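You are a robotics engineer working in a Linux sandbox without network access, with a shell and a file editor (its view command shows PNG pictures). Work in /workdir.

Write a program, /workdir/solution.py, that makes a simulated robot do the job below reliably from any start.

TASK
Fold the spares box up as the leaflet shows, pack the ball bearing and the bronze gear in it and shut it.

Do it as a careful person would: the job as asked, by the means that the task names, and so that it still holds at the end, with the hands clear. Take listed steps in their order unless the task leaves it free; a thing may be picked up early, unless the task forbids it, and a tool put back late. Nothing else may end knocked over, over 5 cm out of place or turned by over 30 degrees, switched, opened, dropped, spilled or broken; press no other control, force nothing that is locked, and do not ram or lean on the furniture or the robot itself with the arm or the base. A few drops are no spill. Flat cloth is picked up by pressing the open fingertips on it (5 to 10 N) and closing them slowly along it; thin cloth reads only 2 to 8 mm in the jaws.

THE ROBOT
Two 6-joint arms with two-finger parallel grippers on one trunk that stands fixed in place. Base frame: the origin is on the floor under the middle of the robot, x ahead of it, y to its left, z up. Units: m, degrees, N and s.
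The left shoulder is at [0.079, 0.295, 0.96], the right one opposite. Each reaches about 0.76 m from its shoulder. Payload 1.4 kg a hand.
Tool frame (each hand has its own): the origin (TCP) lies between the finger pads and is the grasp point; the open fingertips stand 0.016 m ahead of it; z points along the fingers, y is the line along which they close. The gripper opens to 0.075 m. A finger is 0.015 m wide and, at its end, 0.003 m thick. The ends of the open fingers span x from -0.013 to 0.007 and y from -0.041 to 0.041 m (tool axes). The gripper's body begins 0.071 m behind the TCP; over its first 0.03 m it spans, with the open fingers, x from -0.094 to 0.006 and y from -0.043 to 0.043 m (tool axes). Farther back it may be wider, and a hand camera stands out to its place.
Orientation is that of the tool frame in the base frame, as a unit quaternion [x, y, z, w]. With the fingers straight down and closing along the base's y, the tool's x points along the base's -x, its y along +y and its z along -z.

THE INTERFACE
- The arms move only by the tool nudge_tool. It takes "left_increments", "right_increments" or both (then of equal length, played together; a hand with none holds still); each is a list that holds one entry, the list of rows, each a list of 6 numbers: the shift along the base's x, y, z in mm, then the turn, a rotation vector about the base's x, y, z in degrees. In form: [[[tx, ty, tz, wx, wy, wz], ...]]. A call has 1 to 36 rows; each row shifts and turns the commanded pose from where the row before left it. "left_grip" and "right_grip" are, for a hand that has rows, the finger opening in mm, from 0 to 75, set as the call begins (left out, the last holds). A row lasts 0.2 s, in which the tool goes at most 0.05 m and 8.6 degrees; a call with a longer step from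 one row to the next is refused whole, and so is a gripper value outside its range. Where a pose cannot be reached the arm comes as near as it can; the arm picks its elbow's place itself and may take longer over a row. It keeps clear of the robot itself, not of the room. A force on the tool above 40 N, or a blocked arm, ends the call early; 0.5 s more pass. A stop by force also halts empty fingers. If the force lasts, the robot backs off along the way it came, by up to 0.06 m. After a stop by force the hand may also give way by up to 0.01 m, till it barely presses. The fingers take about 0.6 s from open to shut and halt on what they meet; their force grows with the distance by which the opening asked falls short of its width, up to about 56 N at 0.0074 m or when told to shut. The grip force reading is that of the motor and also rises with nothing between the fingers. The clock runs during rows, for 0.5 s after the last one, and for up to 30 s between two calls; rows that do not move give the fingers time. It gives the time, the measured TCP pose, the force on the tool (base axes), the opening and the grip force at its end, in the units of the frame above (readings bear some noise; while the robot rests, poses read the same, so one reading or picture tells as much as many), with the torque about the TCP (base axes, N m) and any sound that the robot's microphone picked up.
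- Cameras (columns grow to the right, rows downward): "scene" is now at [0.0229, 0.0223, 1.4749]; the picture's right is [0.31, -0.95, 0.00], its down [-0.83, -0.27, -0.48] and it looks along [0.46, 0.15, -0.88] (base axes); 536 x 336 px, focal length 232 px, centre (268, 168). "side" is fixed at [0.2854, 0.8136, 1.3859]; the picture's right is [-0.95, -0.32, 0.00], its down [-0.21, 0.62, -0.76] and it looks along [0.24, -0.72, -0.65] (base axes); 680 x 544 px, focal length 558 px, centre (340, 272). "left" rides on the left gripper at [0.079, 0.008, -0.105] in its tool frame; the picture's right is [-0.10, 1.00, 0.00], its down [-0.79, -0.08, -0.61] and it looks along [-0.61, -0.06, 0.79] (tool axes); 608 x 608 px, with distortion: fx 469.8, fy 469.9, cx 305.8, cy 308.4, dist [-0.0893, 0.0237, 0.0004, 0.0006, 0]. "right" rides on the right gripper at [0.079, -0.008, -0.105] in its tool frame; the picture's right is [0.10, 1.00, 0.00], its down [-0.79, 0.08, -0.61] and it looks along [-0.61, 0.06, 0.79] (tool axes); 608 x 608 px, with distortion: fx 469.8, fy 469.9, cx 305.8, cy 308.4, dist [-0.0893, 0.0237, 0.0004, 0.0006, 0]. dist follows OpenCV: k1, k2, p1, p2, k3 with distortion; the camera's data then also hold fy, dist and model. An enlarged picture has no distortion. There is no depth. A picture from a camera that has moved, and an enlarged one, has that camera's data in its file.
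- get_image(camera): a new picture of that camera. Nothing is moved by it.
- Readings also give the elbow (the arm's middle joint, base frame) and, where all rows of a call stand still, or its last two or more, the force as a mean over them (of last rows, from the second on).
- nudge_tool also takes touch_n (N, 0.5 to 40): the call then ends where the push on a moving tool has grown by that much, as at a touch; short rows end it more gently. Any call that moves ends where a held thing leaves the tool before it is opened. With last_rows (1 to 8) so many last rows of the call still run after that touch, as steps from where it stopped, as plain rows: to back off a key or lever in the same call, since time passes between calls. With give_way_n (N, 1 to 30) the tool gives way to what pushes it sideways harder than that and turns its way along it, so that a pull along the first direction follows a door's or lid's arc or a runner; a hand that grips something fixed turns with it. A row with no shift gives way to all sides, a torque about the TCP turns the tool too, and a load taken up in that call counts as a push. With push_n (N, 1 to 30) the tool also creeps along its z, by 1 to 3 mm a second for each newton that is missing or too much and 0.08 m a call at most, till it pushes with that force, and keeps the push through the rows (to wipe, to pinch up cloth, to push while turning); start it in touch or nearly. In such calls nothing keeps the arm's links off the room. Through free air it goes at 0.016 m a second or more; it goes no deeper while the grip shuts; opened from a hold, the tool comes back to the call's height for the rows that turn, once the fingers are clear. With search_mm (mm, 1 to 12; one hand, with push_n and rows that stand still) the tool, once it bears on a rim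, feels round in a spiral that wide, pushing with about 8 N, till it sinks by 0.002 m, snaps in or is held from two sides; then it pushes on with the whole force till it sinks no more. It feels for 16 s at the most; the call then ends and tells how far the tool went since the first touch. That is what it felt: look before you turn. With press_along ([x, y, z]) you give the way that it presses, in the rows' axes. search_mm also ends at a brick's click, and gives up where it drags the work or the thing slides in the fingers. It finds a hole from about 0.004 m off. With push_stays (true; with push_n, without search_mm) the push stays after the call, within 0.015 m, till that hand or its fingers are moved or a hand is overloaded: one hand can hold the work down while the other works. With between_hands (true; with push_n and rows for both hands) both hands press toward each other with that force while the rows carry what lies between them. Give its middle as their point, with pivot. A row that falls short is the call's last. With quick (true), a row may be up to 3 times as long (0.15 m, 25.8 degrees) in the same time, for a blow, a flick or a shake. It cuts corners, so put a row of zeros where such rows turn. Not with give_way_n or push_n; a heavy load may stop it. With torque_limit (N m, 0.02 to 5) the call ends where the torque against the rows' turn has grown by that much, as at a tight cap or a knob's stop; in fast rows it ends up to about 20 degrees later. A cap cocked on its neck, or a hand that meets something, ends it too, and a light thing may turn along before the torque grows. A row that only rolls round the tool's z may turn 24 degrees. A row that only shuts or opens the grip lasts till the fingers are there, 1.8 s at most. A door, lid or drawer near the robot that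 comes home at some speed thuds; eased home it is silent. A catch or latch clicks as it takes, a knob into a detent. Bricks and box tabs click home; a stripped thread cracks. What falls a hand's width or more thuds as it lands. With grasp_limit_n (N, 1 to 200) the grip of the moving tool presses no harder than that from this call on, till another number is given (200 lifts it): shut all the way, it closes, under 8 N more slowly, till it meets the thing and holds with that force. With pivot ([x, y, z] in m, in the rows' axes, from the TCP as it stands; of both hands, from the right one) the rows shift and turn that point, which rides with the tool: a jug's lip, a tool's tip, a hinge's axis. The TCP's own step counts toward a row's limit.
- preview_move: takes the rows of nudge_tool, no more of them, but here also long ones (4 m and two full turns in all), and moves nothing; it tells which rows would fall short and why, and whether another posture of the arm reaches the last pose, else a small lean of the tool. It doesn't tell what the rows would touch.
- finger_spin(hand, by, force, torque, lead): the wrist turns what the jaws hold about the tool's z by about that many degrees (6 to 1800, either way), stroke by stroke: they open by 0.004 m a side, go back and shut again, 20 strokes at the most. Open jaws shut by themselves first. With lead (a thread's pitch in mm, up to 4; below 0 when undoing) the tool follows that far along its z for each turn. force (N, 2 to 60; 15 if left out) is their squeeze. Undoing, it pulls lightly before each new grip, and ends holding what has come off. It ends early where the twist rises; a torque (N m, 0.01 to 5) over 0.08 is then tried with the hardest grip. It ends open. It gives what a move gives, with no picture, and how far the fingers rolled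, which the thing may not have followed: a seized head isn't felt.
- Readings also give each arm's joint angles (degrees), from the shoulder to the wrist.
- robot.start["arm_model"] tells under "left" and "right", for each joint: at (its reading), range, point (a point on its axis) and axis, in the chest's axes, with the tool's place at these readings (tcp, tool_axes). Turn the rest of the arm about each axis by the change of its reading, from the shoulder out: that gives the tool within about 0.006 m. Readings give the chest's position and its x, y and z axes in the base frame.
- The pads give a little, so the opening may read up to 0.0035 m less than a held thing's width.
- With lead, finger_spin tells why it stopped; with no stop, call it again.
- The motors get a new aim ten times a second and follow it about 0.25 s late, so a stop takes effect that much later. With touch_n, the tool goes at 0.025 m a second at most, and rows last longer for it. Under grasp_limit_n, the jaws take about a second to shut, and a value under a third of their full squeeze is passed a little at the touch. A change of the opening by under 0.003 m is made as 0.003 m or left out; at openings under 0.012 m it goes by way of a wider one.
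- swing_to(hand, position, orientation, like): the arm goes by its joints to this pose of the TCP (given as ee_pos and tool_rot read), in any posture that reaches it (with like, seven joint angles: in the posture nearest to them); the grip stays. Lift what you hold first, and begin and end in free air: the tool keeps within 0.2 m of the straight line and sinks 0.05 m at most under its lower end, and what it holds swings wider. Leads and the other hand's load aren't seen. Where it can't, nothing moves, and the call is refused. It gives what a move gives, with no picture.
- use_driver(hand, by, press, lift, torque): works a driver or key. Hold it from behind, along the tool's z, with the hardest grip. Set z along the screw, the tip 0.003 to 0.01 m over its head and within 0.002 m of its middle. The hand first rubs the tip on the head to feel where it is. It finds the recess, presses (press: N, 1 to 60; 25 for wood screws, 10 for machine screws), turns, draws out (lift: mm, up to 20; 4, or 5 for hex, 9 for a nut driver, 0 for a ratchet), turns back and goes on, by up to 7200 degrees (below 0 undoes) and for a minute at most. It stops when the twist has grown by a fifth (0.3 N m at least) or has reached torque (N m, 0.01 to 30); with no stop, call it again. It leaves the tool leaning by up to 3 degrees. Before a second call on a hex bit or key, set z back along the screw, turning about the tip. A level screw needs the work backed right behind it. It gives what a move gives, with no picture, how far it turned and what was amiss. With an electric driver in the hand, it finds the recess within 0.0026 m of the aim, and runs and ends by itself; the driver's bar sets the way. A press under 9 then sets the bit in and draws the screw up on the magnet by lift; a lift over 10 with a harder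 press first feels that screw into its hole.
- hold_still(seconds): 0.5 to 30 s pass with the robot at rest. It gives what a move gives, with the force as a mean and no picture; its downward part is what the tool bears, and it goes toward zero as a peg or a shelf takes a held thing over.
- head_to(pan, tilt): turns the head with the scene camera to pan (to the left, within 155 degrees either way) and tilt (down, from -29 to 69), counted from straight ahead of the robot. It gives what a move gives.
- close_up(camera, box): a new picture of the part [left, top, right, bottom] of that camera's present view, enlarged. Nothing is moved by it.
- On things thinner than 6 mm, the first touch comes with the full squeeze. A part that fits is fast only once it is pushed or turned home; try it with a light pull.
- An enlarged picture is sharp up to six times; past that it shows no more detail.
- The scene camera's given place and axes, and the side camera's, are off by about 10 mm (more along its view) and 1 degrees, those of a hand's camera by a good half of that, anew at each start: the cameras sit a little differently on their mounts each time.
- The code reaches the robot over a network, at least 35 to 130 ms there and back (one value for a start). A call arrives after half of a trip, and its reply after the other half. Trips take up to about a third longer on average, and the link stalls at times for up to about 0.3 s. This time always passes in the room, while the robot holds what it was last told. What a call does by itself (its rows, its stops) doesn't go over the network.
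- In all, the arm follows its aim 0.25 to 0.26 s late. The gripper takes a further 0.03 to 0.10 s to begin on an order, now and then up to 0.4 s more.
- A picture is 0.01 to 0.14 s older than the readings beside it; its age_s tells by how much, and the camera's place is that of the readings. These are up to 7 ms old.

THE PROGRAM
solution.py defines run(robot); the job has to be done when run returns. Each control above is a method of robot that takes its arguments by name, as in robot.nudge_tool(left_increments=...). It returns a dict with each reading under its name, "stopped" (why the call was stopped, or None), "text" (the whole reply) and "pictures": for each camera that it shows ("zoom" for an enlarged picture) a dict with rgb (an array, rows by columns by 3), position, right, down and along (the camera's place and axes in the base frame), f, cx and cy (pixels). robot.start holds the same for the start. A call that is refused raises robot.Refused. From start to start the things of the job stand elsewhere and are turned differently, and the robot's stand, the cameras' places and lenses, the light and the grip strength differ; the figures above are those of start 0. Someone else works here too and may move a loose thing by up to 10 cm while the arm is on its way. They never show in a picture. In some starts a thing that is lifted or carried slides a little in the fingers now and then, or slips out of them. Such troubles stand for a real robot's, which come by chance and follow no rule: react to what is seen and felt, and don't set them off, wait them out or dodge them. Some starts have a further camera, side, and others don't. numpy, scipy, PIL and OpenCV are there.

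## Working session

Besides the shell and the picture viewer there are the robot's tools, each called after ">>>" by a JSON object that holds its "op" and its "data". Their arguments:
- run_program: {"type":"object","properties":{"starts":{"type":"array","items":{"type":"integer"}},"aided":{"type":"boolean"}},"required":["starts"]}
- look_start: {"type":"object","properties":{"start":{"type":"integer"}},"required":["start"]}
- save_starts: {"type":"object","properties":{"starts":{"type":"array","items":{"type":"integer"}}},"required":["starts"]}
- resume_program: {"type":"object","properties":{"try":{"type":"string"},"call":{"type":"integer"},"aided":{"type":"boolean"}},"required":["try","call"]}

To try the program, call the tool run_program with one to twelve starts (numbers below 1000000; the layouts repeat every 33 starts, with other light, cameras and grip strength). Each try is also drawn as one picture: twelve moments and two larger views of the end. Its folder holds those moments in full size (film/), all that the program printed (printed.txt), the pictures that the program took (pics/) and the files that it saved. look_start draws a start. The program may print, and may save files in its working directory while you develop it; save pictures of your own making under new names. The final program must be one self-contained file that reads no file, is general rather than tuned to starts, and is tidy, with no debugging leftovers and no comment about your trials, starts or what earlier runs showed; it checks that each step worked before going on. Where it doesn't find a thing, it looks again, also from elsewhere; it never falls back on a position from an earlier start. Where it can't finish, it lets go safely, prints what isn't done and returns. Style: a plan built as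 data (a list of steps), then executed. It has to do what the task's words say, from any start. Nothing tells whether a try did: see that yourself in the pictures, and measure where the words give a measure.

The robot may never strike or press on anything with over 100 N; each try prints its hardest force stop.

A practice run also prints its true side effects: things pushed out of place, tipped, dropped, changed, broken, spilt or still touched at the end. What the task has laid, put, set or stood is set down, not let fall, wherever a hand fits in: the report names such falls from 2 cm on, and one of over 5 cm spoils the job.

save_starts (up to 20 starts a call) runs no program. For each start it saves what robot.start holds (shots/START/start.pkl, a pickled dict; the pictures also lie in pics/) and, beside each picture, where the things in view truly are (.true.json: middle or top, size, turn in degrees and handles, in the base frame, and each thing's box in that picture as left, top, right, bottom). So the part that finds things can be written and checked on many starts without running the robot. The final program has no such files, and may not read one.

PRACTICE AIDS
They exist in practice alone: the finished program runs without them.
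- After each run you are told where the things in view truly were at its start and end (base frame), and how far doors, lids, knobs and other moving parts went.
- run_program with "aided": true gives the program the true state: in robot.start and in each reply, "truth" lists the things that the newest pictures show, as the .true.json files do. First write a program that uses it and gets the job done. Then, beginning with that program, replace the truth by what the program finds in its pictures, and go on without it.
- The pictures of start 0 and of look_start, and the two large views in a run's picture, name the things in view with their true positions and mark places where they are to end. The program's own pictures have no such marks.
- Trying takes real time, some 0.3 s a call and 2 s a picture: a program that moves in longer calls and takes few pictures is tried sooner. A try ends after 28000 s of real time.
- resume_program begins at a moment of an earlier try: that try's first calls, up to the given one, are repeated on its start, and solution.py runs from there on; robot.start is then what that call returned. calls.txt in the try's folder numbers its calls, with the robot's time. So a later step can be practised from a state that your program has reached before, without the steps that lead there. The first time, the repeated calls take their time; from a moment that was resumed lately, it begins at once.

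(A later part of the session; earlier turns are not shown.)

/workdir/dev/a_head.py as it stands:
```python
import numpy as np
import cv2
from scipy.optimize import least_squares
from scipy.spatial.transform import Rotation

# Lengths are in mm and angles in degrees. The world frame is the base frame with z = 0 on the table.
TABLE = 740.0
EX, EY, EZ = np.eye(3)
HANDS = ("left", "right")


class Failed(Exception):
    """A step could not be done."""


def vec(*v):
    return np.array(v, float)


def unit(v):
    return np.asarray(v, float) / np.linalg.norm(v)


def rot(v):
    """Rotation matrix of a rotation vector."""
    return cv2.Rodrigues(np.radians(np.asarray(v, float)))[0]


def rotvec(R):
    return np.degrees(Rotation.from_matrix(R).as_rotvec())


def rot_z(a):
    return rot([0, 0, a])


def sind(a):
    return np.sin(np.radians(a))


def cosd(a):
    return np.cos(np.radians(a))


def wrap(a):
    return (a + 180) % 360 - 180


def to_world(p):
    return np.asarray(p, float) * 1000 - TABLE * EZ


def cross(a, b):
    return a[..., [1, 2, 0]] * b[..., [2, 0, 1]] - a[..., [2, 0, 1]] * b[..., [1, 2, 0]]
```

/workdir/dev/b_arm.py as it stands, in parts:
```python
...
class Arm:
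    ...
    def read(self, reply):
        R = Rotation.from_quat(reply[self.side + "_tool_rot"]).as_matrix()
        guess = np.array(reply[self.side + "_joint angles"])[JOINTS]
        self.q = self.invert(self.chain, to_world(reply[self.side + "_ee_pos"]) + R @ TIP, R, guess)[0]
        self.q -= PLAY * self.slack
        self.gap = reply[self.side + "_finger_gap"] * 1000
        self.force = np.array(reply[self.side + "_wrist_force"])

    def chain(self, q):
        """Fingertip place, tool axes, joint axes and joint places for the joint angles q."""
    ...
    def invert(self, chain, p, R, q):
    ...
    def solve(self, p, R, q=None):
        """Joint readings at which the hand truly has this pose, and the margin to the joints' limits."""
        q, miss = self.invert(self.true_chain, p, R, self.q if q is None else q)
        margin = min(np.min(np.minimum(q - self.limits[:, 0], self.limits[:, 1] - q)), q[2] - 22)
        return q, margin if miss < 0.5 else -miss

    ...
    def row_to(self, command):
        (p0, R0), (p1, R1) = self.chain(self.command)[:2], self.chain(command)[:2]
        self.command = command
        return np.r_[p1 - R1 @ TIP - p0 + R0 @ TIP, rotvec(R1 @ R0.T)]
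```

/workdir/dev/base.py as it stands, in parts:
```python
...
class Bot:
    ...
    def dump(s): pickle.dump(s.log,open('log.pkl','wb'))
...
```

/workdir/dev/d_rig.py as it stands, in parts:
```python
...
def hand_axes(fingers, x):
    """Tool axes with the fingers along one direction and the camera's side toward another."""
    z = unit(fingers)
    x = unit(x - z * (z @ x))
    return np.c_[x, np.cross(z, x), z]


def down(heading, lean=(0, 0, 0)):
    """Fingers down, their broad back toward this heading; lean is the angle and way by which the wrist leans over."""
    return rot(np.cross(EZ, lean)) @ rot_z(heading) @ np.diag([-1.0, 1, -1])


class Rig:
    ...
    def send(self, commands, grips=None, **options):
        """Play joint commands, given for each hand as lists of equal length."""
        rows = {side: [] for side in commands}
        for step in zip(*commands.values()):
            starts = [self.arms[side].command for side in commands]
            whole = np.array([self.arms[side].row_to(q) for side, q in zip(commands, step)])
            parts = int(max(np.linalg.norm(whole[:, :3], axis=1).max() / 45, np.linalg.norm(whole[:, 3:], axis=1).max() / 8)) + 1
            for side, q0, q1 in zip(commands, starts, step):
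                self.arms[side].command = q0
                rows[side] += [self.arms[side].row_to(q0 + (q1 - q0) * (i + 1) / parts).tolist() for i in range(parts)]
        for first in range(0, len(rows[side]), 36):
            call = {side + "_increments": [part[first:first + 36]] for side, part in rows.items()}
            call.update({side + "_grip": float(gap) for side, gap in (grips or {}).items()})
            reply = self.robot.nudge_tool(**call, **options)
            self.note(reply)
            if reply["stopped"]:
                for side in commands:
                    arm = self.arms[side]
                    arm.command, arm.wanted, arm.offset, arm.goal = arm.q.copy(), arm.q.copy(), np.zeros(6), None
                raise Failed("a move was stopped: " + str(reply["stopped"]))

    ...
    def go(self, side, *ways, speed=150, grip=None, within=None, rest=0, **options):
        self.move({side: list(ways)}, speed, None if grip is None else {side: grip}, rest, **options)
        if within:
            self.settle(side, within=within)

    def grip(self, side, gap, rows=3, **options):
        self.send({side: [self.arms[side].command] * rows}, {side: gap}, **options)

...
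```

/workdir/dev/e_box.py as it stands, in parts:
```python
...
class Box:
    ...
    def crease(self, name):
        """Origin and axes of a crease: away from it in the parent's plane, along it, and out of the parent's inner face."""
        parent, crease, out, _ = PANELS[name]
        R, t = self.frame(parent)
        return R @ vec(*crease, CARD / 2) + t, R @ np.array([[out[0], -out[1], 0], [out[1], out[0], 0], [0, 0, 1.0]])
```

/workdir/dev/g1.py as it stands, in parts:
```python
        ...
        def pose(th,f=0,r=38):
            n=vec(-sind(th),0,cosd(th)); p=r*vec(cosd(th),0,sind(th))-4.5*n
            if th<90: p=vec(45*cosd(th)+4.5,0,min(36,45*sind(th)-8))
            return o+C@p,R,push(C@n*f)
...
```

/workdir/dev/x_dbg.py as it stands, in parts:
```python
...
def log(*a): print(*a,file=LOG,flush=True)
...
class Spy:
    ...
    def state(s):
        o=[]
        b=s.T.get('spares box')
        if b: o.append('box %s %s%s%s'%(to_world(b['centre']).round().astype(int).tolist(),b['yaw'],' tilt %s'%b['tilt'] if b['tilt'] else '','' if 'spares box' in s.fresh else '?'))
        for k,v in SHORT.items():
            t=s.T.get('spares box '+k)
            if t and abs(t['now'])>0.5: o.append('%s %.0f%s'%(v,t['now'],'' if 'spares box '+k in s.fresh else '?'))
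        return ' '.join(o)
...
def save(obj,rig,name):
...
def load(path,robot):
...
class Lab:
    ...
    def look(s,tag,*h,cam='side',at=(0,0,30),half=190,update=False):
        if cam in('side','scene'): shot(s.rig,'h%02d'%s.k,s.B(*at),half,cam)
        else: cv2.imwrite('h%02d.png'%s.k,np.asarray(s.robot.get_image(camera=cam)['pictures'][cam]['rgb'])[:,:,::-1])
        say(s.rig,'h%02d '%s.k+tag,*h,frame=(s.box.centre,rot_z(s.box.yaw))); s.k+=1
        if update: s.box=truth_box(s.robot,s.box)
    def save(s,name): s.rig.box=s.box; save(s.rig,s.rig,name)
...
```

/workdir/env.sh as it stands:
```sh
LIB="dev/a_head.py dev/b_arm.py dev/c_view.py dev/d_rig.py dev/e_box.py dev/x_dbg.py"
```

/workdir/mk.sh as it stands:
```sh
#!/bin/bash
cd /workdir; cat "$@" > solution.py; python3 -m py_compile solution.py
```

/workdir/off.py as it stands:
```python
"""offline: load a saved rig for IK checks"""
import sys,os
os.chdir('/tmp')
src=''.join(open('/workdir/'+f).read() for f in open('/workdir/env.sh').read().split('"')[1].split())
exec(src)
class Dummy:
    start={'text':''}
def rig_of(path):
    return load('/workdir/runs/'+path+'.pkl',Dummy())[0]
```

```bash
cd /workdir; ./L
```

```text
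/workdir/runs/029_start6
171 239.3 h00 hold R p[57.2 11.3 62.1] e[17.2 26.3 59.1] F[-1.6 -5.6  5.3] g0.0 box [422, 106, 1] -14.0 LS 66
179 249.9 start [79.4 -3.2 20. ] th50.1 [ -3.2   3.2 -43.2] M -3.37 [-1.3  0.1  0.1] box [355, 121, 1] -27.0 LS 50
181 251.9 to 70 [-4.6 30.3 57.4] th52.4 [-11.2   3.1 -39.8] M 0.83 [ 2.2 -1.1  0.3] box [353, 122, 1] -28.0 LS 52
183 252.7 to 90 [-4.7 30.  57.4] th52.4 [-12.4   2.3 -29.9] M 0.85 [ 2.4 -0.2 -0.1] box [353, 122, 1] -28.0 LS 52
185 255.1 rest after 90 0 [67.9 22.6 32.4] th52.4 [ -7.9   1.1 -32.4] M -1.94 [-1.8 -0.5 -0.4] box [353, 122, 1] -28.0 LS 52
187 256.7 to 70 [39.6 25.6 44.3] th52.4 [ -8.9   1.5 -29.6] M -0.78 [ 2.8 -0.6 -0.3] box [353, 122, 1] -28.0 LS 52
189 258.3 to 90 [ 2.6 30.7 58. ] th52.4 [-12.8   2.3 -31. ] M 0.66 [1.9 0.4 0.2] box [353, 122, 1] -28.0 LS 52
191 268.9 held [ 2.6 30.7 58. ] th52.4 [-12.8   2.3 -31. ] M 0.66 [1.9 0.4 0.2] box [353, 122, 1] -28.0 LS 52
193 271.3 rest after 90 10 [66.9 22.9 32.7] th52.4 [ -7.9   1.1 -32.8] M -1.94 [-2.   0.2 -0.7] box [353, 122, 1] -28.0 LS 52
195 272.9 to 70 [39.6 26.3 43.9] th52.4 [ -8.9   1.4 -29.4] M -0.77 [ 0.7 -0.   0.2] box [353, 122, 1] -28.0 LS 52
197 274.7 to 92 [ 1.4 30.7 58.2] th52.4 [-13.1   2.3 -30.9] M 0.72 [ 2.3 -0.1  0.5] box [353, 122, 1] -28.0 LS 52
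199 275.5 to 115 [ 1.4 30.8 58.2] th52.4 [-15.    1.7 -27.5] M 0.83 [ 1.8  0.2 -0.7] box [353, 122, 1] -28.0 LS 52
201 276.9 to 115 [ 1.3 30.8 58.1] th52.4 [-15.    1.7 -27.5] M 0.83 [ 2.2 -0.2 -0.5] box [353, 122, 1] -28.0 LS 52
203 279.9 rest after 115 0 [99.7 24.2 33. ] th51.4 [ -9.   -0.3 -23.9] M -2.08 [-1.4 -0.2  0.2] box [351, 122, 1] -28.0 LS 51
205 281.5 to 70 [73.  28.  43.4] th52.4 [ -9.7  -0.1 -19.6] M -1.01 [ 1.9 -0.  -0.1] box [351, 122, 1] -28.0 LS 52
207 283.4 to 92 [31.2 32.6 56.8] th52.4 [-12.8   0.9 -22.7] M 0.02 [ 2.2 -0.5 -0.3] box [351, 122, 1] -28.0 LS 52
209 285.0 to 115 [ 4.5 30.7 58.2] th52.4 [-15.    1.6 -26.9] M 0.75 [ 2.  -0.4 -0.4] box [351, 122, 1] -28.0 LS 52
211 286.4 to 115 [ 4.2 30.6 58.3] th52.4 [-15.    1.6 -27.1] M 0.76 [ 1.4  0.2 -0.2] box [351, 122, 1] -28.0 LS 52
213 296.9 held [ 4.2 30.6 58.3] th52.4 [-15.    1.6 -27.1] M 0.76 [ 1.4  0.2 -0.2] box [351, 122, 1] -28.0 LS 52
215 300.0 rest after 115 10 [101.6  25.   32.1] th51.8 [ -9.2  -0.6 -21.9] M -1.93 [-2.1 -0.4 -1.3] box [349, 123, 2] -29.0 LS 52
217 301.6 to 70 [74.4 28.3 42.5] th52.4 [ -9.7  -0.4 -18.4] M -0.96 [ 0.3  0.3 -0.4] box [349, 123, 2] -29.0 LS 52
219 303.4 to 92 [32.8 32.5 56.8] th52.4 [-12.8   0.8 -22.4] M -0.01 [2.9 0.2 0.6] box [349, 123, 2] -29.0 LS 52
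221 305.0 to 115 [ 4.3 30.6 57.6] th52.4 [-15.    1.7 -27.5] M 0.75 [ 3.  -0.6  0.8] box [349, 123, 2] -29.0 LS 52
223 305.8 to 137 [ 4.3 30.1 57.5] th52.4 [-16.1   1.8 -31.5] M 0.79 [ 2.5 -0.4  0.3] box [349, 123, 2] -29.0 LS 52
225 307.2 to 140 [ 2.6 30.7 56.8] th52.4 [-16.1   1.8 -31.9] M 0.83 [1.2 0.  1.5] box [349, 123, 2] -29.0 LS 52
226 307.2 h01 top L p[-79.  -30.7  58.3] e[-28.8 -30.7  28.9] F[-1.2  0.3  1.5] g0.0 box [349, 123, 2] -29.0 LS 52
228 311.1 rest after 140 0 [109.2  28.   51.1] th52.4 [-10.7   0.5 -30.1] M -2.75 [-2.   0.  -0.3] box [349, 123, 2] -29.0 LS 52
230 312.7 to 70 [82.3 30.1 60.1] th52.4 [-11.2   0.7 -25.5] M -1.42 [ 2.1 -1.2  0.6] box [349, 123, 2] -29.0 LS 52
232 314.5 to 92 [41.5 34.6 75.3] th52.4 [-15.    2.1 -30. ] M -0.11 [ 1.4 -0.2  0.4] box [349, 123, 2] -29.0 LS 52
234 316.1 to 115 [13.2 33.8 75.6] th52.4 [-17.1   2.5 -32.3] M 0.87 [ 1.9 -0.4  1. ] box [349, 123, 2] -29.0 LS 52
236 317.8 to 137 [ 5.3 29.5 57.6] th52.4 [-15.9   1.6 -29.8] M 0.76 [ 2.4 -1.2 -0.3] box [349, 123, 2] -29.0 LS 52
238 319.2 to 140 [ 3.6 30.1 54.9] th52.4 [-15.8   1.6 -30.8] M 0.76 [1.7 0.5 0.4] box [349, 123, 2] -29.0 LS 52
240 329.8 held [ 3.6 30.1 54.9] th52.4 [-15.8   1.6 -30.8] M 0.76 [1.7 0.5 0.4] box [349, 123, 2] -29.0 LS 52
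241 329.8 h02 top L p[-80.  -30.1  56.4] e[-29.8 -30.1  27.1] F[-1.8 -0.1  0.4] g0.0 box [349, 123, 2] -29.0 LS 52
243 333.6 rest after 140 10 [109.1  28.5  51.9] th52.4 [-10.8   0.6 -30.8] M -2.80 [-1.5  0.3  0.1] box [349, 123, 2] -29.0 LS 52
245 335.3 to 70 [82.3 30.8 59.7] th52.4 [-11.2   0.5 -24.9] M -1.38 [2.  0.2 0.9] box [349, 123, 2] -29.0 LS 52
247 337.1 to 92 [40.5 35.5 75.9] th52.4 [-15.1   2.1 -30. ] M -0.07 [2.2 0.5 0.7] box [349, 123, 2] -29.0 LS 52
249 338.7 to 115 [12.7 33.1 75.6] th52.4 [-17.2   2.6 -32.6] M 0.88 [ 1.5 -0.6 -0.1] box [349, 123, 2] -29.0 LS 52
251 340.3 to 137 [ 3.9 30.  56.6] th52.4 [-15.9   1.6 -30. ] M 0.78 [ 1.7 -0.3  1. ] box [349, 123, 2] -29.0 LS 52
253 341.9 to 160 [21.2 23.3 23.7] th52.4 [-10.7  -0.1 -25.1] M -0.28 [0.2 0.3 0.3] box [349, 123, 2] -29.0 LS 52
255 343.3 to 160 [21.4 23.1 23.5] th52.4 [-10.7  -0.1 -24.9] M -0.28 [0.6 0.1 0.4] box [349, 123, 2] -29.0 LS 52
256 343.3 h03 top L p[-97.8 -23.1  25. ] e[-55.6 -23.1   6.3] F[-0.6  0.1  0.4] g0.0 box [349, 123, 2] -29.0 LS 52
258 347.8 rest after 160 0 [109.7  27.7  51.2] th52.4 [-10.7   0.5 -30.1] M -2.75 [-2.1  0.5 -0.3] box [349, 123, 2] -29.0 LS 52
260 368.4 later [109.7  27.7  51.2] th52.4 [-10.7   0.5 -30.1] M -2.75 [-2.1  0.5 -0.3] box [349, 123, 2] -29.0 LS 52
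```

```bash
cd /workdir; ./M 2 0.8 0 1; sed -n 162,182p runs/029_start6/calls.txt | cut -c1-300; cat runs/029_start6/printed.txt | head
```

```text
162 229.1 s close_up
163 233.3 s nudge_tool
164 234.5 s nudge_tool
165 235.2 s nudge_tool
166 236.0 s nudge_tool
167 236.8 s nudge_tool
168 237.6 s nudge_tool
169 238.3 s nudge_tool
170 239.3 s nudge_tool
171 239.3 s close_up
172 240.1 s nudge_tool
173 243.0 s nudge_tool
174 244.6 s nudge_tool
175 245.5 s nudge_tool
176 246.9 s nudge_tool
177 248.2 s nudge_tool
178 249.9 s nudge_tool
179 249.9 s get_image
180 251.9 s nudge_tool
181 251.9 s get_image
182 252.7 s nudge_tool
```

View /workdir/runs/029_start6/film.png

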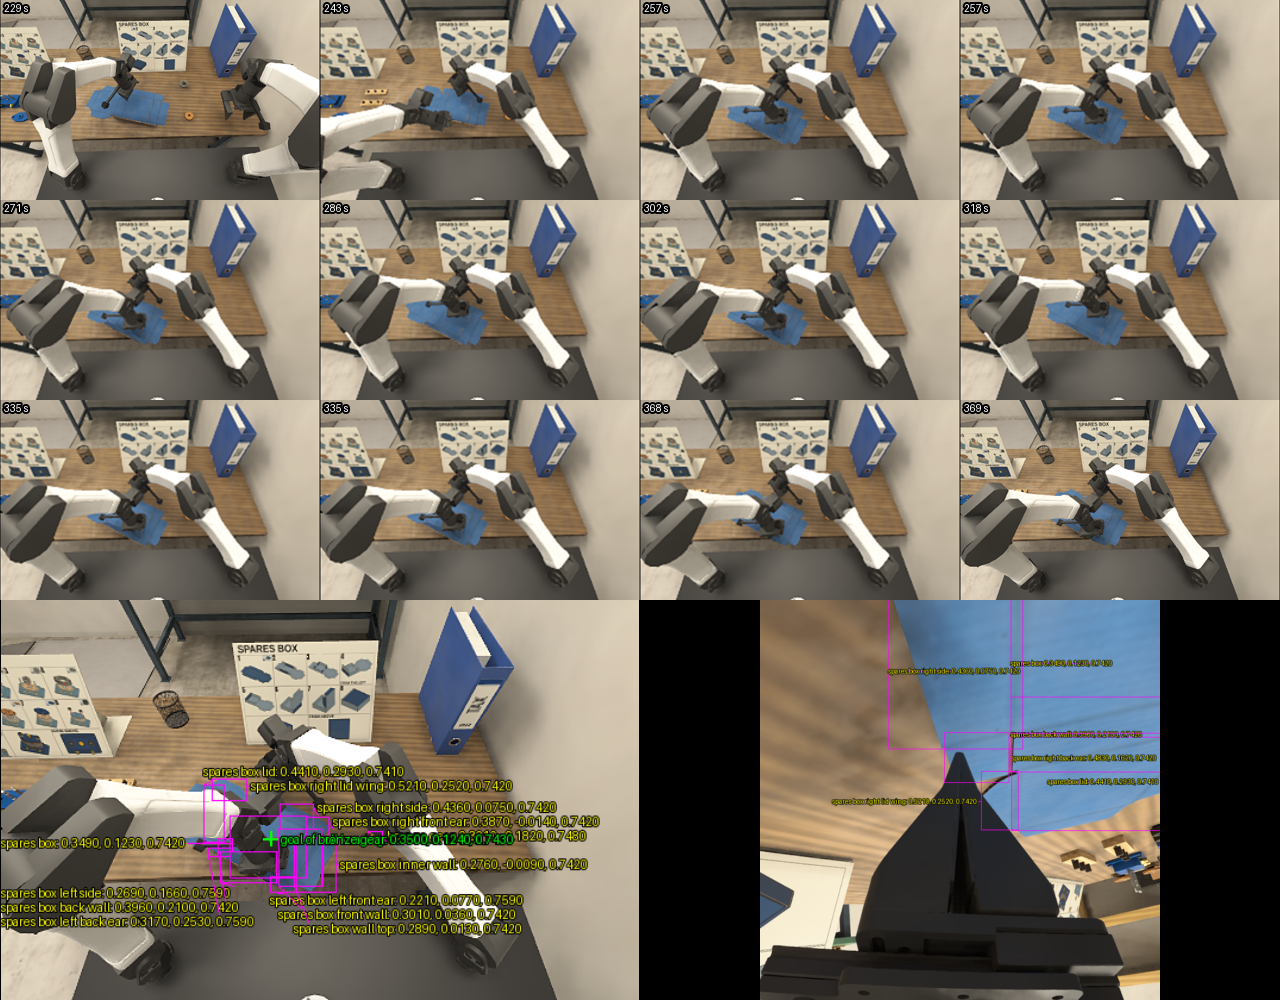

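```bash
cd /workdir; cat > dev/g2.py <<'E'
def run(robot):
    L=Lab(robot,'027_start6/a'); rig=L.rig; robot=L.robot; h='left'; arm=rig.arms[h]
    rig.go('left',(vec(350,300,120),down(0)))
    rig.go('right',(vec(350,-50,120),down(0)),grip=0,within=2)
    def prev(tag,p,R,side='left'):
        a=rig.arms[side]; q=a.solve(p,R)[0]; c=a.command; row=a.row_to(q); a.command=c
        r=robot.preview_move(**{side+'_increments':[[row.tolist()]]}); log(tag,r['text'][:600].replace('\n',' | '),[k for k in r if k not in('text','pictures')][:8])
    for y in (150,100,70,40,0): prev(y,vec(350,y,120),down(0))
    rig.go('left',(vec(350,150,120),down(0)),within=2)
    for y in (120,100,80,60,40,20):
        rig.go('left',(vec(350,y,120),down(0))); log(y,arm.pose()[0],rig.arms['right'].pose()[0],rig.reply['text'][:500].split('\n')[:3])
    log(rig.reply['text'])
E
. env.sh; ./mk.sh $LIB dev/g2.py
```

```text
(no output)
```

>>> {"op": "resume_program", "data": {"try": "027_start6", "call": 162}}

```text
start 6: the program ran to its end; ended at 243 s after 14 calls; force stops 0; side effects: none; picture: runs/030_start6/film.png
truly, at the start (base frame, m): spares box middle [0.448, 0.044, 0.741], turned -16.0 degrees; ball bearing middle [0.58, -0.178, 0.749], turned -97.0 degrees; spares box inside top [0.449, 0.046, 0.743], turned -16.0 degrees; bronze gear middle [0.361, -0.182, 0.748], turned 30.0 degrees; spares box left side middle [0.353, 0.072, 0.741], turned to 0.0 degrees (shut 90.0, open 0.0); spares box left back ear middle [0.382, 0.167, 0.741], turned to 0.0 degrees (shut 90.0, open 0.0); spares box inner wall middle [0.406, -0.101, 0.741], turned to 0.0 degrees (shut 90.0, open 0.0); spares box left front ear middle [0.325, -0.026, 0.741], turned to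 -0.0 degrees (shut 90.0, open 0.0); spares box wall top middle [0.413, -0.076, 0.741], turned to -0.0 degrees (shut 90.0, open 0.0); spares box front wall middle [0.42, -0.051, 0.741], turned to -0.0 degrees (shut 90.0, open 0.0); spares box back wall middle [0.477, 0.139, 0.741], turned to -0.0 degrees (shut 90.0, open 0.0); spares box left lid wing middle [0.419, 0.257, 0.741], turned to 0.0 degrees (shut 90.0, open 0.0); spares box right front ear middle [0.515, -0.082, 0.741], turned to -0.0 degrees (shut 90.0, open 0.0); spares box lid middle [0.503, 0.229, 0.741], turned to 0.0 degrees (shut 90.0, open 0.0); spares box right side middle [0.544, 0.016, 0.741], turned to 0.0 degrees (shut 90.0, open 0.0); spares box right back ear middle [0.571, 0.111, 0.741], turned to 0.0 degrees (shut 90.0, open 0.0)
truly, at the end (base frame, m): spares box middle [0.422, 0.106, 0.741], turned -14.0 degrees; ball bearing middle [0.58, -0.178, 0.749], turned -97.0 degrees; spares box inside top [0.423, 0.108, 0.743], turned -14.0 degrees; bronze gear middle [0.361, -0.182, 0.748], turned 30.0 degrees; spares box left side middle [0.339, 0.127, 0.762], turned to 65.7 degrees (shut 90.0, open 0.0); spares box inner wall middle [0.385, -0.04, 0.742], turned to 0.0 degrees (shut 90.0, open 0.0); spares box left front ear middle [0.314, 0.029, 0.762], turned to -0.0 degrees (shut 90.0, open 0.0); spares box wall top middle [0.391, -0.015, 0.742], turned to -0.0 degrees (shut 90.0, open 0.0); spares box front wall middle [0.397, 0.01, 0.742], turned to 0.3 degrees (shut 90.0, open 0.0); spares box left back ear middle [0.364, 0.223, 0.762], turned to 0.1 degrees (shut 90.0, open 0.0); spares box back wall middle [0.447, 0.202, 0.742], turned to 0.1 degrees (shut 90.0, open 0.0); spares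 box right front ear middle [0.493, -0.017, 0.742], turned to 0.3 degrees (shut 90.0, open 0.0); spares box right side middle [0.518, 0.081, 0.742], turned to 0.3 degrees (shut 90.0, open 0.0); spares box right back ear middle [0.543, 0.177, 0.742], turned to 0.2 degrees (shut 90.0, open 0.0); spares box left lid wing middle [0.385, 0.318, 0.742], turned to 0.1 degrees (shut 90.0, open 0.0); spares box lid middle [0.471, 0.293, 0.742], turned to -0.1 degrees (shut 90.0, open 0.0)
truly, parts that move: spares box left side turns from 90 (shut) to 0 (open) degrees: 0 at the start, 0 to 65.7 on the way, 65.7 at the end; spares box left back ear turns from 90 (shut) to 0 (open) degrees: 0 at the start, 0 to 0.1 on the way, 0.1 at the end; spares box inner wall turns from 90 (shut) to 0 (open) degrees: 0 at the start, 0 to 0 on the way, 0 at the end; spares box left front ear turns from 90 (shut) to 0 (open) degrees: -0 at the start, -0 to -0 on the way, -0 at the end; spares box wall top turns from 90 (shut) to 0 (open) degrees: -0 at the start, -0 to -0 on the way, -0 at the end; spares box front wall turns from 90 (shut) to 0 (open) degrees: -0 at the start, -0 to 0.3 on the way, 0.3 at the end; spares box back wall turns from 90 (shut) to 0 (open) degrees: -0 at the start, -0 to 0.1 on the way, 0.1 at the end; spares box left lid wing turns from 90 (shut) to 0 (open) degrees: 0 at the start, 0 to 0.1 on the way, 0.1 at the end
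```

```bash
cd /workdir; cat $(ls -d runs/* | tail -1)/log.txt | cut -c1-700
```

```text
150 every row is in reach ['stopped', 'every row is in reach']
100 every row is in reach ['stopped', 'every row is in reach']
70 left hand would fall short: row 1 (row 1: the arm would meet the other arm; short by 0.033 m and 0.0 degrees; no clear posture reaches the last pose from here; it does with the tool turned by [-15.0, 1.0, 0.0] degrees about the base axes) ['stopped', 'left hand would fall short']
40 left hand would fall short: row 1 (row 1: the arm would meet the other arm; short by 0.062 m and 1.0 degrees; no clear posture reaches the last pose from here; it does with the tool turned by [-30.0, 2.0, 0.0] degrees about the base axes) ['stopped', 'left hand would fall short']
0 left hand would fall short: row 1 (row 1: the arm would meet the other arm; short by 0.102 m and 1.0 degrees; no clear posture reaches the last pose from here) ['stopped', 'left hand would fall short']
120 [349.6 120.5 119.3] [349.6 -48.8 119.2] ['clock: 239.1', 'left_ee_pos: [0.3511, 0.1188, 0.8757]', 'left_tool_rot: [0.032, 0.999, 0.017, 0.004]']
100 [349.7 109.  119.6] [349.6 -48.7 119.2] ['clock: 239.9', 'left_ee_pos: [0.3511, 0.107, 0.8762]', 'left_tool_rot: [0.035, 0.999, 0.016, 0.006]']
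80 [349.1 109.  119.4] [349.6 -48.6 119.2] ['clock: 240.6', 'left_ee_pos: [0.3505, 0.107, 0.876]', 'left_tool_rot: [0.033, 0.999, 0.017, 0.004]']
60 [349.2 109.  119.4] [349.7 -48.5 119.3] ['clock: 241.4', 'left_ee_pos: [0.3506, 0.1069, 0.876]', 'left_tool_rot: [0.033, 0.999, 0.017, 0.004]']
40 [349.2 109.  119.5] [349.7 -48.5 119.3] ['clock: 242.1', 'left_ee_pos: [0.3506, 0.1069, 0.8761]', 'left_tool_rot: [0.033, 0.999, 0.017, 0.004]']
20 [349.3 108.9 119.5] [349.8 -48.4 119.5] ['clock: 242.9', 'left_ee_pos: [0.3507, 0.1068, 0.8761]', 'left_tool_rot: [0.033, 0.999, 0.017, 0.004]']
clock: 242.9
left_ee_pos: [0.3507, 0.1068, 0.8761]
left_tool_rot: [0.033, 0.999, 0.017, 0.004]
left_wrist_force: [-1.6, 1.6, 0.7]
left_ft_torque: [-0.01, -0.07, -0.03]
left_finger_gap: 0.0
left_grip_force: 38.4
left_joint angles: [31.2, 29.2, 0.0, 91.6, 59.7, 91.9, 27.4]
left_elbow: [0.187, 0.2231, 1.1899]
left hand out of reach, approached as far as the arm can: row 1 (row 1: the arm would meet the other arm; short by 0.013 m and 0.0 degrees)
right_ee_pos: [0.3509, -0.0555, 0.8766]
right_tool_rot: [0.008, 0.999, -0.008, -0.045]
right_wrist_force: [-1.1, -1.3, -0.4]
right_ft_torque: [0.04, -0.02, 0.0]
right_finger_gap: 0.0
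right_grip_force: 43.9
right_joint angles: [35.1, 39.3, 0.0, 76.5, 69.0, 87.7, 36.0]
right_elbow: [0.213, -0.192, 1.164]
left joints allow a turn about the tool's z of: [0.0, -90.0]
chest position: [0.0001, 0.0002, 0.96]
chest axes: [[1.0, 0.0, 0.0], [0.0, 1.0, 0.0], [0.0, 0.0, 1.0]]
head pan, tilt: [-1.7, 59.0]
```

```bash
cd /workdir
cat > dev/g3.py <<'E'
import re
def run(robot):
    L=Lab(robot,'027_start6/a'); rig=L.rig; robot=L.robot
    rig.go('left',(vec(350,300,120),down(0)))
    rig.go('right',(vec(350,-300,120),down(0)),grip=0)
    rng=np.random.default_rng(1); out=[]; A,Bq=rig.arms['left'],rig.arms['right']
    def rand(arm,p,hd):
        for _ in range(50):
            az=rng.uniform(0,360); R=down(hd+rng.uniform(-105,105),rng.uniform(0,45)*vec(cosd(az),sind(az)*1,0)+vec(0,-np.sign(hd)*8,0))
            q,m=arm.invert(arm.chain,p,R,arm.q0)
            if m<0.5 and np.min(np.minimum(q-arm.limits[:,0],arm.limits[:,1]-q))>4: return R,q
        return None,None
    def rows(arm,qs):
        c=arm.command; r=[arm.row_to(q).tolist() for q in qs]; arm.command=c; return r
    while len(out)<700:
        pr=vec(rng.uniform(320,460),rng.uniform(-40,40),80); Rr,qr=rand(Bq,pr,35)
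        pl=pr+vec(rng.uniform(-130,130),rng.uniform(-30,20),rng.uniform(-50,50)); Rl,ql=rand(A,pl,-35)
        if Rr is None or Rl is None: continue
        az=rng.uniform(-25,25); d=vec(sind(az),cosd(az),0)
        q1,m=A.invert(A.chain,pl+330*d,Rl,ql)
        if m>0.5: continue
        r=robot.preview_move(left_increments=[rows(A,[q1,q1,ql])],right_increments=[rows(Bq,[Bq.command,qr,qr])]); t=r['text']
        out.append((pr,Rr,qr,pl,Rl,ql,d,t))
        if len(out)<6: log(t)
    pickle.dump(out,open('prev.pkl','wb'))
E
. env.sh; ./mk.sh $LIB dev/g3.py
```

```text
(no output)
```

>>> {"op": "resume_program", "data": {"try": "027_start6", "call": 162}}

```text
start 6: the program ran to its end; ended at 272 s after 702 calls; force stops 0; side effects: none; picture: runs/031_start6/film.png
truly, at the start (base frame, m): spares box middle [0.448, 0.044, 0.741], turned -16.0 degrees; ball bearing middle [0.58, -0.178, 0.749], turned -97.0 degrees; spares box inside top [0.449, 0.046, 0.743], turned -16.0 degrees; bronze gear middle [0.361, -0.182, 0.748], turned 30.0 degrees; spares box left side middle [0.353, 0.072, 0.741], turned to 0.0 degrees (shut 90.0, open 0.0); spares box left back ear middle [0.382, 0.167, 0.741], turned to 0.0 degrees (shut 90.0, open 0.0); spares box inner wall middle [0.406, -0.101, 0.741], turned to 0.0 degrees (shut 90.0, open 0.0); spares box left front ear middle [0.325, -0.026, 0.741], turned to -0.0 degrees (shut 90.0, open 0.0); spares box wall top middle [0.413, -0.076, 0.741], turned to -0.0 degrees (shut 90.0, open 0.0); spares box front wall middle [0.42, -0.051, 0.741], turned to -0.0 degrees (shut 90.0, open 0.0); spares box back wall middle [0.477, 0.139, 0.741], turned to -0.0 degrees (shut 90.0, open 0.0); spares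 box left lid wing middle [0.419, 0.257, 0.741], turned to 0.0 degrees (shut 90.0, open 0.0); spares box right front ear middle [0.515, -0.082, 0.741], turned to -0.0 degrees (shut 90.0, open 0.0); spares box lid middle [0.503, 0.229, 0.741], turned to 0.0 degrees (shut 90.0, open 0.0); spares box right side middle [0.544, 0.016, 0.741], turned to 0.0 degrees (shut 90.0, open 0.0); spares box right back ear middle [0.571, 0.111, 0.741], turned to 0.0 degrees (shut 90.0, open 0.0)
truly, at the end (base frame, m): spares box middle [0.422, 0.106, 0.741], turned -14.0 degrees; ball bearing middle [0.58, -0.178, 0.749], turned -97.0 degrees; spares box inside top [0.423, 0.108, 0.743], turned -14.0 degrees; bronze gear middle [0.361, -0.182, 0.748], turned 30.0 degrees; spares box left back ear middle [0.364, 0.223, 0.762], turned to 0.1 degrees (shut 90.0, open 0.0); spares box left lid wing middle [0.385, 0.318, 0.742], turned to 0.1 degrees (shut 90.0, open 0.0); spares box lid middle [0.471, 0.293, 0.742], turned to -0.1 degrees (shut 90.0, open 0.0); spares box back wall middle [0.447, 0.202, 0.742], turned to 0.1 degrees (shut 90.0, open 0.0); spares box left side middle [0.339, 0.127, 0.762], turned to 65.7 degrees (shut 90.0, open 0.0); spares box lid flap middle [0.493, 0.38, 0.742], turned to 0.0 degrees (shut 90.0, open 0.0); spares box right lid wing middle [0.558, 0.274, 0.742], turned to 0.1 degrees (shut 90.0, open 0.0); spares box right back ear middle [0.543, 0.177, 0.742], turned to 0.2 degrees (shut 90.0, open 0.0); spares box inner wall middle [0.385, -0.04, 0.742], turned to 0.0 degrees (shut 90.0, open 0.0); spares box left front ear middle [0.314, 0.029, 0.762], turned to -0.0 degrees (shut 90.0, open 0.0); black thumb nut middle [0.395, 0.573, 0.747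], turned -90.0 degrees; spares box right side middle [0.518, 0.081, 0.742], turned to 0.3 degrees (shut 90.0, open 0.0)
truly, parts that move: spares box left side turns from 90 (shut) to 0 (open) degrees: 0 at the start, 0 to 65.7 on the way, 65.7 at the end; spares box left back ear turns from 90 (shut) to 0 (open) degrees: 0 at the start, 0 to 0.1 on the way, 0.1 at the end; spares box inner wall turns from 90 (shut) to 0 (open) degrees: 0 at the start, 0 to 0 on the way, 0 at the end; spares box left front ear turns from 90 (shut) to 0 (open) degrees: -0 at the start, -0 to -0 on the way, -0 at the end; spares box wall top turns from 90 (shut) to 0 (open) degrees: -0 at the start, -0 to -0 on the way, -0 at the end; spares box front wall turns from 90 (shut) to 0 (open) degrees: -0 at the start, -0 to 0.3 on the way, 0.3 at the end; spares box back wall turns from 90 (shut) to 0 (open) degrees: -0 at the start, -0 to 0.1 on the way, 0.1 at the end; spares box left lid wing turns from 90 (shut) to 0 (open) degrees: 0 at the start, 0 to 0.1 on the way, 0.1 at the end
```

```bash
cd /workdir; cat $(ls -d runs/* | tail -1)/log.txt | cut -c1-400
```

```text
left hand would fall short: row 3 (row 3: the arm would meet the other arm; short by 0.245 m and 0.0 degrees; another posture of the arm reaches the last pose)
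left hand would fall short: row 3 (row 3: the arm would meet the other arm; short by 0.128 m and 0.0 degrees; another posture of the arm reaches the last pose)
left hand would fall short: row 3 (row 3: the arm would meet the other arm; short by 0.038 m and 0.0 degrees; another posture of the arm reaches the last pose)
left hand would fall short: row 3 (row 3: the arm would meet the other arm; short by 0.154 m and 0.0 degrees; another posture of the arm reaches the last pose)
left hand would fall short: row 3 (row 3: the arm would meet the other arm; short by 0.038 m and 0.0 degrees; another posture of the arm reaches the last pose)
```

```bash
cd /workdir; python3 - <<'E'
exec(open('/workdir/off.py').read())
import re,collections
out=pickle.load(open('/workdir/runs/031_start6/prev.pkl','rb'))
c=collections.Counter(re.sub(r'[-\d.]+','#',o[-1])[:150] for o in out)
for k,v in c.most_common(12): print(v,k)
rig=rig_of('027_start6/a'); a=rig.arms['left']
print(((a.points-a.tip0)@a.R0), a.axes@a.R0)
E
```

```text
464 left hand would fall short: row # (row #: the arm would meet the other arm; short by # m and # degrees; another posture of the arm reaches the last po
194 every row is in reach
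34 left hand would fall short: row #, #, # (row #: the arm would meet the robot's body; short by # m and # degrees; another posture of the arm reaches th
4 left hand would fall short: row # (row #: the arm would meet the robot's body; short by # m and # degrees; another posture of the arm reaches the last
2 left hand would fall short: row #, #, # (row #: the arm would meet the robot's body; short by # m and # degrees; no clear posture reaches the last pos
1 left hand would fall short: row # (row #: the arm would meet the other arm; short by # m and # degrees; no clear posture reaches the last pose from he
1 left hand would fall short: row # (row #: the arm would meet the robot's body; short by # m and # degrees; no clear posture reaches the last pose from
[[ 259.3  191.5   13.6]
 [ 242.3  180.7  -27.2]
 [ 168.9  133.9 -276.4]
 [ -43.9   -0.2 -256.3]
 [ -77.4  -21.1 -182.3]
 [ -44.    -0.  -147. ]] [[ 0.   0.   1. ]
 [-0.5  0.8 -0. ]
 [-0.5  0.8 -0. ]
 [-0.5  0.8 -0. ]
 [-0.8 -0.5 -0. ]
 [-0.  -0.  -1. ]]
```

```bash
cd /workdir; cat > an20.py <<'E'
exec(open('/workdir/off.py').read())
import re
out=pickle.load(open('/workdir/runs/031_start6/prev.pkl','rb'))
rig=rig_of('027_start6/a'); A,B=rig.arms['left'],rig.arms['right']
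def frames(arm,q):
    p,R,axes,pts=arm.chain(q)
    F=[(p,R)]
    x=unit(pts[5]-pts[4]); z=axes[4]; F.append((pts[4],np.c_[axes[5],np.cross(z,axes[5]),z]))
    y=axes[3]; F.append((pts[3],np.c_[axes[4],np.cross(y,axes[4]),y]))
    u=unit(pts[2]-pts[3]); u=unit(u-y*(u@y)); F.append((pts[3],np.c_[u,np.cross(y,u),y]))
    return np.array([f[0] for f in F]),np.array([f[1] for f in F])
S=[]
for pr,Rr,qr,pl,Rl,ql,d,t in out:
    if 'body' in t: continue
    m=re.search(r'short by ([\d.]+) m',t); s=float(m.group(1))*1000 if m else 0
    if s>300: continue
    fr=frames(B,qr)
    S.append((*frames(A,A.invert(A.chain,pl+s*d,Rl,ql)[0]),*fr,m is not None))
    S.append((*frames(A,A.invert(A.chain,pl+(s+25)*d,Rl,ql)[0]),*fr,False))
PL,RL,PR,RR,hit=[np.array(x) for x in zip(*S)]
# frame, x,y,z,r, mirrored
init=[(0,0,0,-8,12,0),(0,-15,0,-35,25,0),(0,-20,15,-65,30,1),(0,-70,15,-70,30,1),(0,-25,45,-95,30,1),(0,-65,45,-95,30,1),(0,-44,0,-135,45,0),(0,79,0,-121,35,0),(0,30,0,-115,25,0),(0,90,0,-135,25,0),
      (1,0,0,0,45,0),(1,20,0,-35,40,0),(2,0,0,0,45,0),(2,70,0,0,45,0),(2,-20,40,0,30,0),(3,70,0,0,45,0),(3,150,0,0,45,0)]
fi=np.array([s[0] for s in init]); mir=np.array([s[5] for s in init],bool); x0=np.array([s[1:5] for s in init],float)
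def spheres(x):
    x=x.reshape(-1,4); return np.r_[fi,fi[mir]],np.r_[x,x[mir]*[1,-1,1,1]]
def dist(x,arg=False):
    f,s=spheres(x)
    a=PL[:,f]+np.einsum('nkij,kj->nki',RL[:,f],s[:,:3]); b=PR[:,f]+np.einsum('nkij,kj->nki',RR[:,f],s[:,:3])
    D=np.linalg.norm(a[:,:,None]-b[:,None],axis=3)-s[:,3,None]-s[:,3]
    D=D.reshape(len(D),-1)
    if arg: return np.bincount(np.r_[D.argmin(1)[hit]//len(s),D.argmin(1)[hit]%len(s)],minlength=len(s))
    return D.min(1)
def res(x):
    d=dist(x); return np.r_[np.where(hit,d,np.minimum(d,0)),(x-x0.ravel())*0.12]
r=least_squares(res,x0.ravel(),loss='soft_l1',f_scale=3,max_nfev=40)
d=dist(r.x); print(np.percentile(d[hit],[1,5,25,50,75,95,99]),np.sort(d[~hit])[:8])
f,s=spheres(r.x); print(np.c_[f,s,dist(r.x,True)])
pickle.dump((f,s),open('/workdir/spheres.pkl','wb'))
E
time python3 an20.py
```

```text
[-10.4  -7.   -3.1   0.2   3.8  16.   31.9] [-10.5  -7.5  -5.2  -4.8  -4.7  -4.5  -4.2  -3.4]
[[   0.    14.3    9.3  -17.3    8.3    7. ]
 [   0.   -27.4  -16.5  -47.    12.1   12. ]
 [   0.   -15.4   14.8  -58.6  -22.5    0. ]
 [   0.  -140.1   24.6  -25.9  -99.7    0. ]
 [   0.    15.1  111.7  -88.9  -77.3    0. ]
 [   0.  -140.5  125.2 -100.6  -16.2    2. ]
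 [   0.   -67.9   -3.8 -152.3  -12.2    0. ]
 [   0.    55.4   -2.1  -70.3  -39.6    0. ]
 [   0.    29.6   -2.4 -124.   -80.5    0. ]
 [   0.    87.2   -1.  -141.7   10.6   70. ]
 [   1.     0.     1.1   31.1   33.9  223. ]
 [   1.    -3.9    1.3  -30.4   34.8  376. ]
 [   2.     2.4   -1.8   -0.3   52.   150. ]
 [   2.    72.7   40.8   -9.1   24.5   70. ]
 [   2.   -13.1   36.5    1.1   20.9    0. ]
 [   3.    60.1   -9.6    6.6   24.9    5. ]
 [   3.   210.4   26.7   -0.3   57.7    5. ]
 [   0.   -15.4  -14.8  -58.6  -22.5    0. ]
 [   0.  -140.1  -24.6  -25.9  -99.7    0. ]
 [   0.    15.1 -111.7  -88.9  -77.3    0. ]
 [   0.  -140.5 -125.2 -100.6  -16.2    6. ]]
real	0m34.840s
user	0m31.651s
sys	0m6.502s
```

```bash
cd /workdir; python3 - <<'E'
s=open('an20.py').read()
a=s.index('init=['); b=s.index('fi=np')
s=s[:a]+'''init=[(0,0,0,-8,8,0),(0,-15,0,-35,18,0),(0,-20,15,-65,18,1),(0,-70,15,-70,18,1),(0,-25,35,-95,18,1),(0,-65,35,-95,18,1),(0,-44,0,-125,33,0),(0,85,0,-135,20,0),(0,30,0,-115,10,0),
      (1,0,0,31,34,0),(1,-4,0,-30,34,0),(1,0,0,0,34,0),(2,0,0,0,48,0),(2,70,40,0,25,0),(2,40,20,0,25,0),(3,70,0,0,30,0),(3,140,0,0,35,0),(3,210,0,0,45,0)]
'''+s[b:]
s=s.replace("d=dist(x); return np.r_[np.where(hit,d,np.minimum(d,0)),(x-x0.ravel())*0.12]","d=dist(x); e=np.where(hit,d,np.minimum(d,0)); return np.r_[e/(1+(e/4)**2)**0.25,(x-x0.ravel())*0.2]").replace(",loss='soft_l1',f_scale=3","")
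open('an20.py','w').write(s)
E
time python3 an20.py
```

```text
[-10.2  -6.5  -2.1   0.2   2.4   7.2  12.1] [-6.9 -5.4 -3.3 -2.8 -2.8 -2.5 -2.3 -1.7]
[[   0.    16.8    7.2  -23.6    6.     3. ]
 [   0.   -20.5   -5.4  -34.7    5.9    2. ]
 [   0.   -26.    19.   -79.8    2.5    1. ]
 [   0.   -97.1   27.   -80.5    4.9   17. ]
 [   0.   -20.    38.9 -108.6    7.3    9. ]
 [   0.   -77.8   41.6 -103.3    6.4   16. ]
 [   0.   -41.8    5.3 -167.5   29.4   42. ]
 [   0.    88.8    1.8 -144.1    9.1   68. ]
 [   0.    32.7    3.  -141.6    5.    10. ]
 [   1.    -7.5    5.    34.1   24.8  133. ]
 [   1.    -3.9   -1.4  -33.7   33.5  306. ]
 [   1.     1.    -3.6   -7.5   29.8   27. ]
 [   2.     2.8   -1.6    2.8   52.2  133. ]
 [   2.    74.7   52.3  -12.5   20.6   91. ]
 [   2.    39.3   20.6   -1.2   24.     0. ]
 [   3.    66.7   -0.5    9.2   30.1    2. ]
 [   3.   139.9  -13.    -7.5   27.     6. ]
 [   3.   212.4    4.4   10.4   43.1    2. ]
 [   0.   -26.   -19.   -79.8    2.5    4. ]
 [   0.   -97.1  -27.   -80.5    4.9   20. ]
 [   0.   -20.   -38.9 -108.6    7.3   11. ]
 [   0.   -77.8  -41.6 -103.3    6.4   23. ]]
real	0m41.529s
user	0m38.109s
sys	0m7.240s
```

```bash
cd /workdir; python3 - <<'E'
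exec(open('/workdir/off.py').read())
rig=rig_of('027_start6/a'); b=rig.box
def clamp(box,wall,th,sgn,lean,r=10,s=0):
    o,C=box.crease(wall); W=C@rot([0,-th,0])
    R=hand_axes(-W[:,0]*cosd(lean)-W[:,1]*sind(lean),sgn*W[:,1])
    return o+W@vec(r,s,0),R
for wall in('left side','right side'):
  for h in HANDS:
    for sgn in(1,-1):
      for lean in(-25,0,25):
        m=[rig.arms[h].solve(*clamp(b,wall,th,sgn,lean),rig.arms[h].q0)[1] for th in(30,45,66,90,120,140,155)]
        if m[3]>0: print(wall,h,sgn,lean,np.round(m))
E
```

```text
left side left 1 -25 [ -91.   15.   30.   34.   19.  -68. -233.]
left side left 1 0 [-131.   10.   18.   21.   11. -193. -224.]
left side left 1 25 [ -33.  -28.   -8.    6.    0. -236. -244.]
left side left -1 -25 [-175.    9.   27.   38.   15. -172. -216.]
left side left -1 0 [   9.   21.   38.   49.    8. -153. -243.]
left side left -1 25 [  25.   37.   52.   37.  -15. -227. -264.]
left side right 1 25 [ 39.  53.  67.  54.  16. -34. -62.]
right side left 1 0 [-181. -127.  -82.   27.   44.   42.   20.]
right side left 1 25 [-186. -140.  -56.   34.   35.   33.    8.]
right side left -1 -25 [-196. -152.  -87.   13.    9.   10.   14.]
right side left -1 0 [-188. -138.  -67.   24.   23.   24.   11.]
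right side left -1 25 [-176. -125.  -50.   33.   33.   32.   14.]
```

```bash
cd /workdir; python3 - <<'E'
s=open('dev/d_rig.py').read()
s=s.replace('''            if reply["stopped"]:
                for side in commands:''','''            short = [line for line in reply["text"].split("\\n") if "out of reach" in line]
            if reply["stopped"] or short:
                for side in commands:''').replace('''str(reply["stopped"]))''','''str(reply["stopped"] or short[0]))''')
open('dev/d_rig.py','w').write(s)
E
cat > dev/g4.py <<'E'
def clamp(box,wall,th,sgn,lean,r=10,s=0):
    o,C=box.crease(wall); W=C@rot([0,-th,0])
    return o+W@vec(r,s,0),hand_axes(-W[:,0]*cosd(lean)-W[:,1]*sind(lean),sgn*W[:,1])
def run(robot):
    L=Lab(robot,'027_start6/a'); rig=L.rig; robot=L.robot; h='right'; arm=rig.arms[h]
    wall='left side'
    try:
        rig.go('left',(vec(330,380,150),down(0)))
        o,C=L.box.crease(wall)
        def pose(th,r=12,f=0,m=0): return (*clamp(L.box,wall,th,1,25,r),np.r_[-f*EZ,-m*1000*C[:,1]])
        def st(tag=''):
            p,R=arm.pose(); a=C.T@(p-o); z=C.T@-R[:,2]
            robot.get_image(camera='side'); th=robot.T['spares box '+wall]['now']
            log(robot.n,'%.1f'%robot.clock,tag,a,'hand %.1f th %.1f'%(np.degrees(np.arctan2(z[2],z[0])),th),'F',C.T@arm.force,'T',(C.T@rig.reply[h+'_ft_torque']*100),'g%.1f'%arm.gap,robot.state())
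        rig.go(h,pose(66,100),pose(66,60),grip=30,within=2); rig.go(h,pose(66),within=1.5); L.look('around',h)
        rig.grip(h,0,grasp_limit_n=200); st('clamped')
        for top,wait in ((100,0),(100,10),(120,0),(120,10),(133,0),(133,20)):
            rest=robot.T['spares box '+wall]['now']
            for th in np.linspace(rest,top,4)[1:]:
                rig.go(h,pose(th,f=6,m=(th-rest)*0.008),speed=40); st('to %d'%th)
            if wait: robot.hold_still(seconds=wait); st('held')
            if top>=120 and not wait: L.look('top',h)
            rig.go(h,pose((top+rest)/2,f=3),pose(rest+8),speed=60); rig.grip(h,30); st('rest after %d %d'%(top,wait))
            rig.go(h,pose(robot.T['spares box '+wall]['now'])); rig.grip(h,0)
        rig.grip(h,30); robot.hold_still(seconds=30); st('later'); L.look('end',h,update=True); L.save('a')
    except Failed as e: log('FAILED',e); L.look('f',h)
E
. env.sh; ./mk.sh $LIB dev/g4.py
```

```text
(no output)
```

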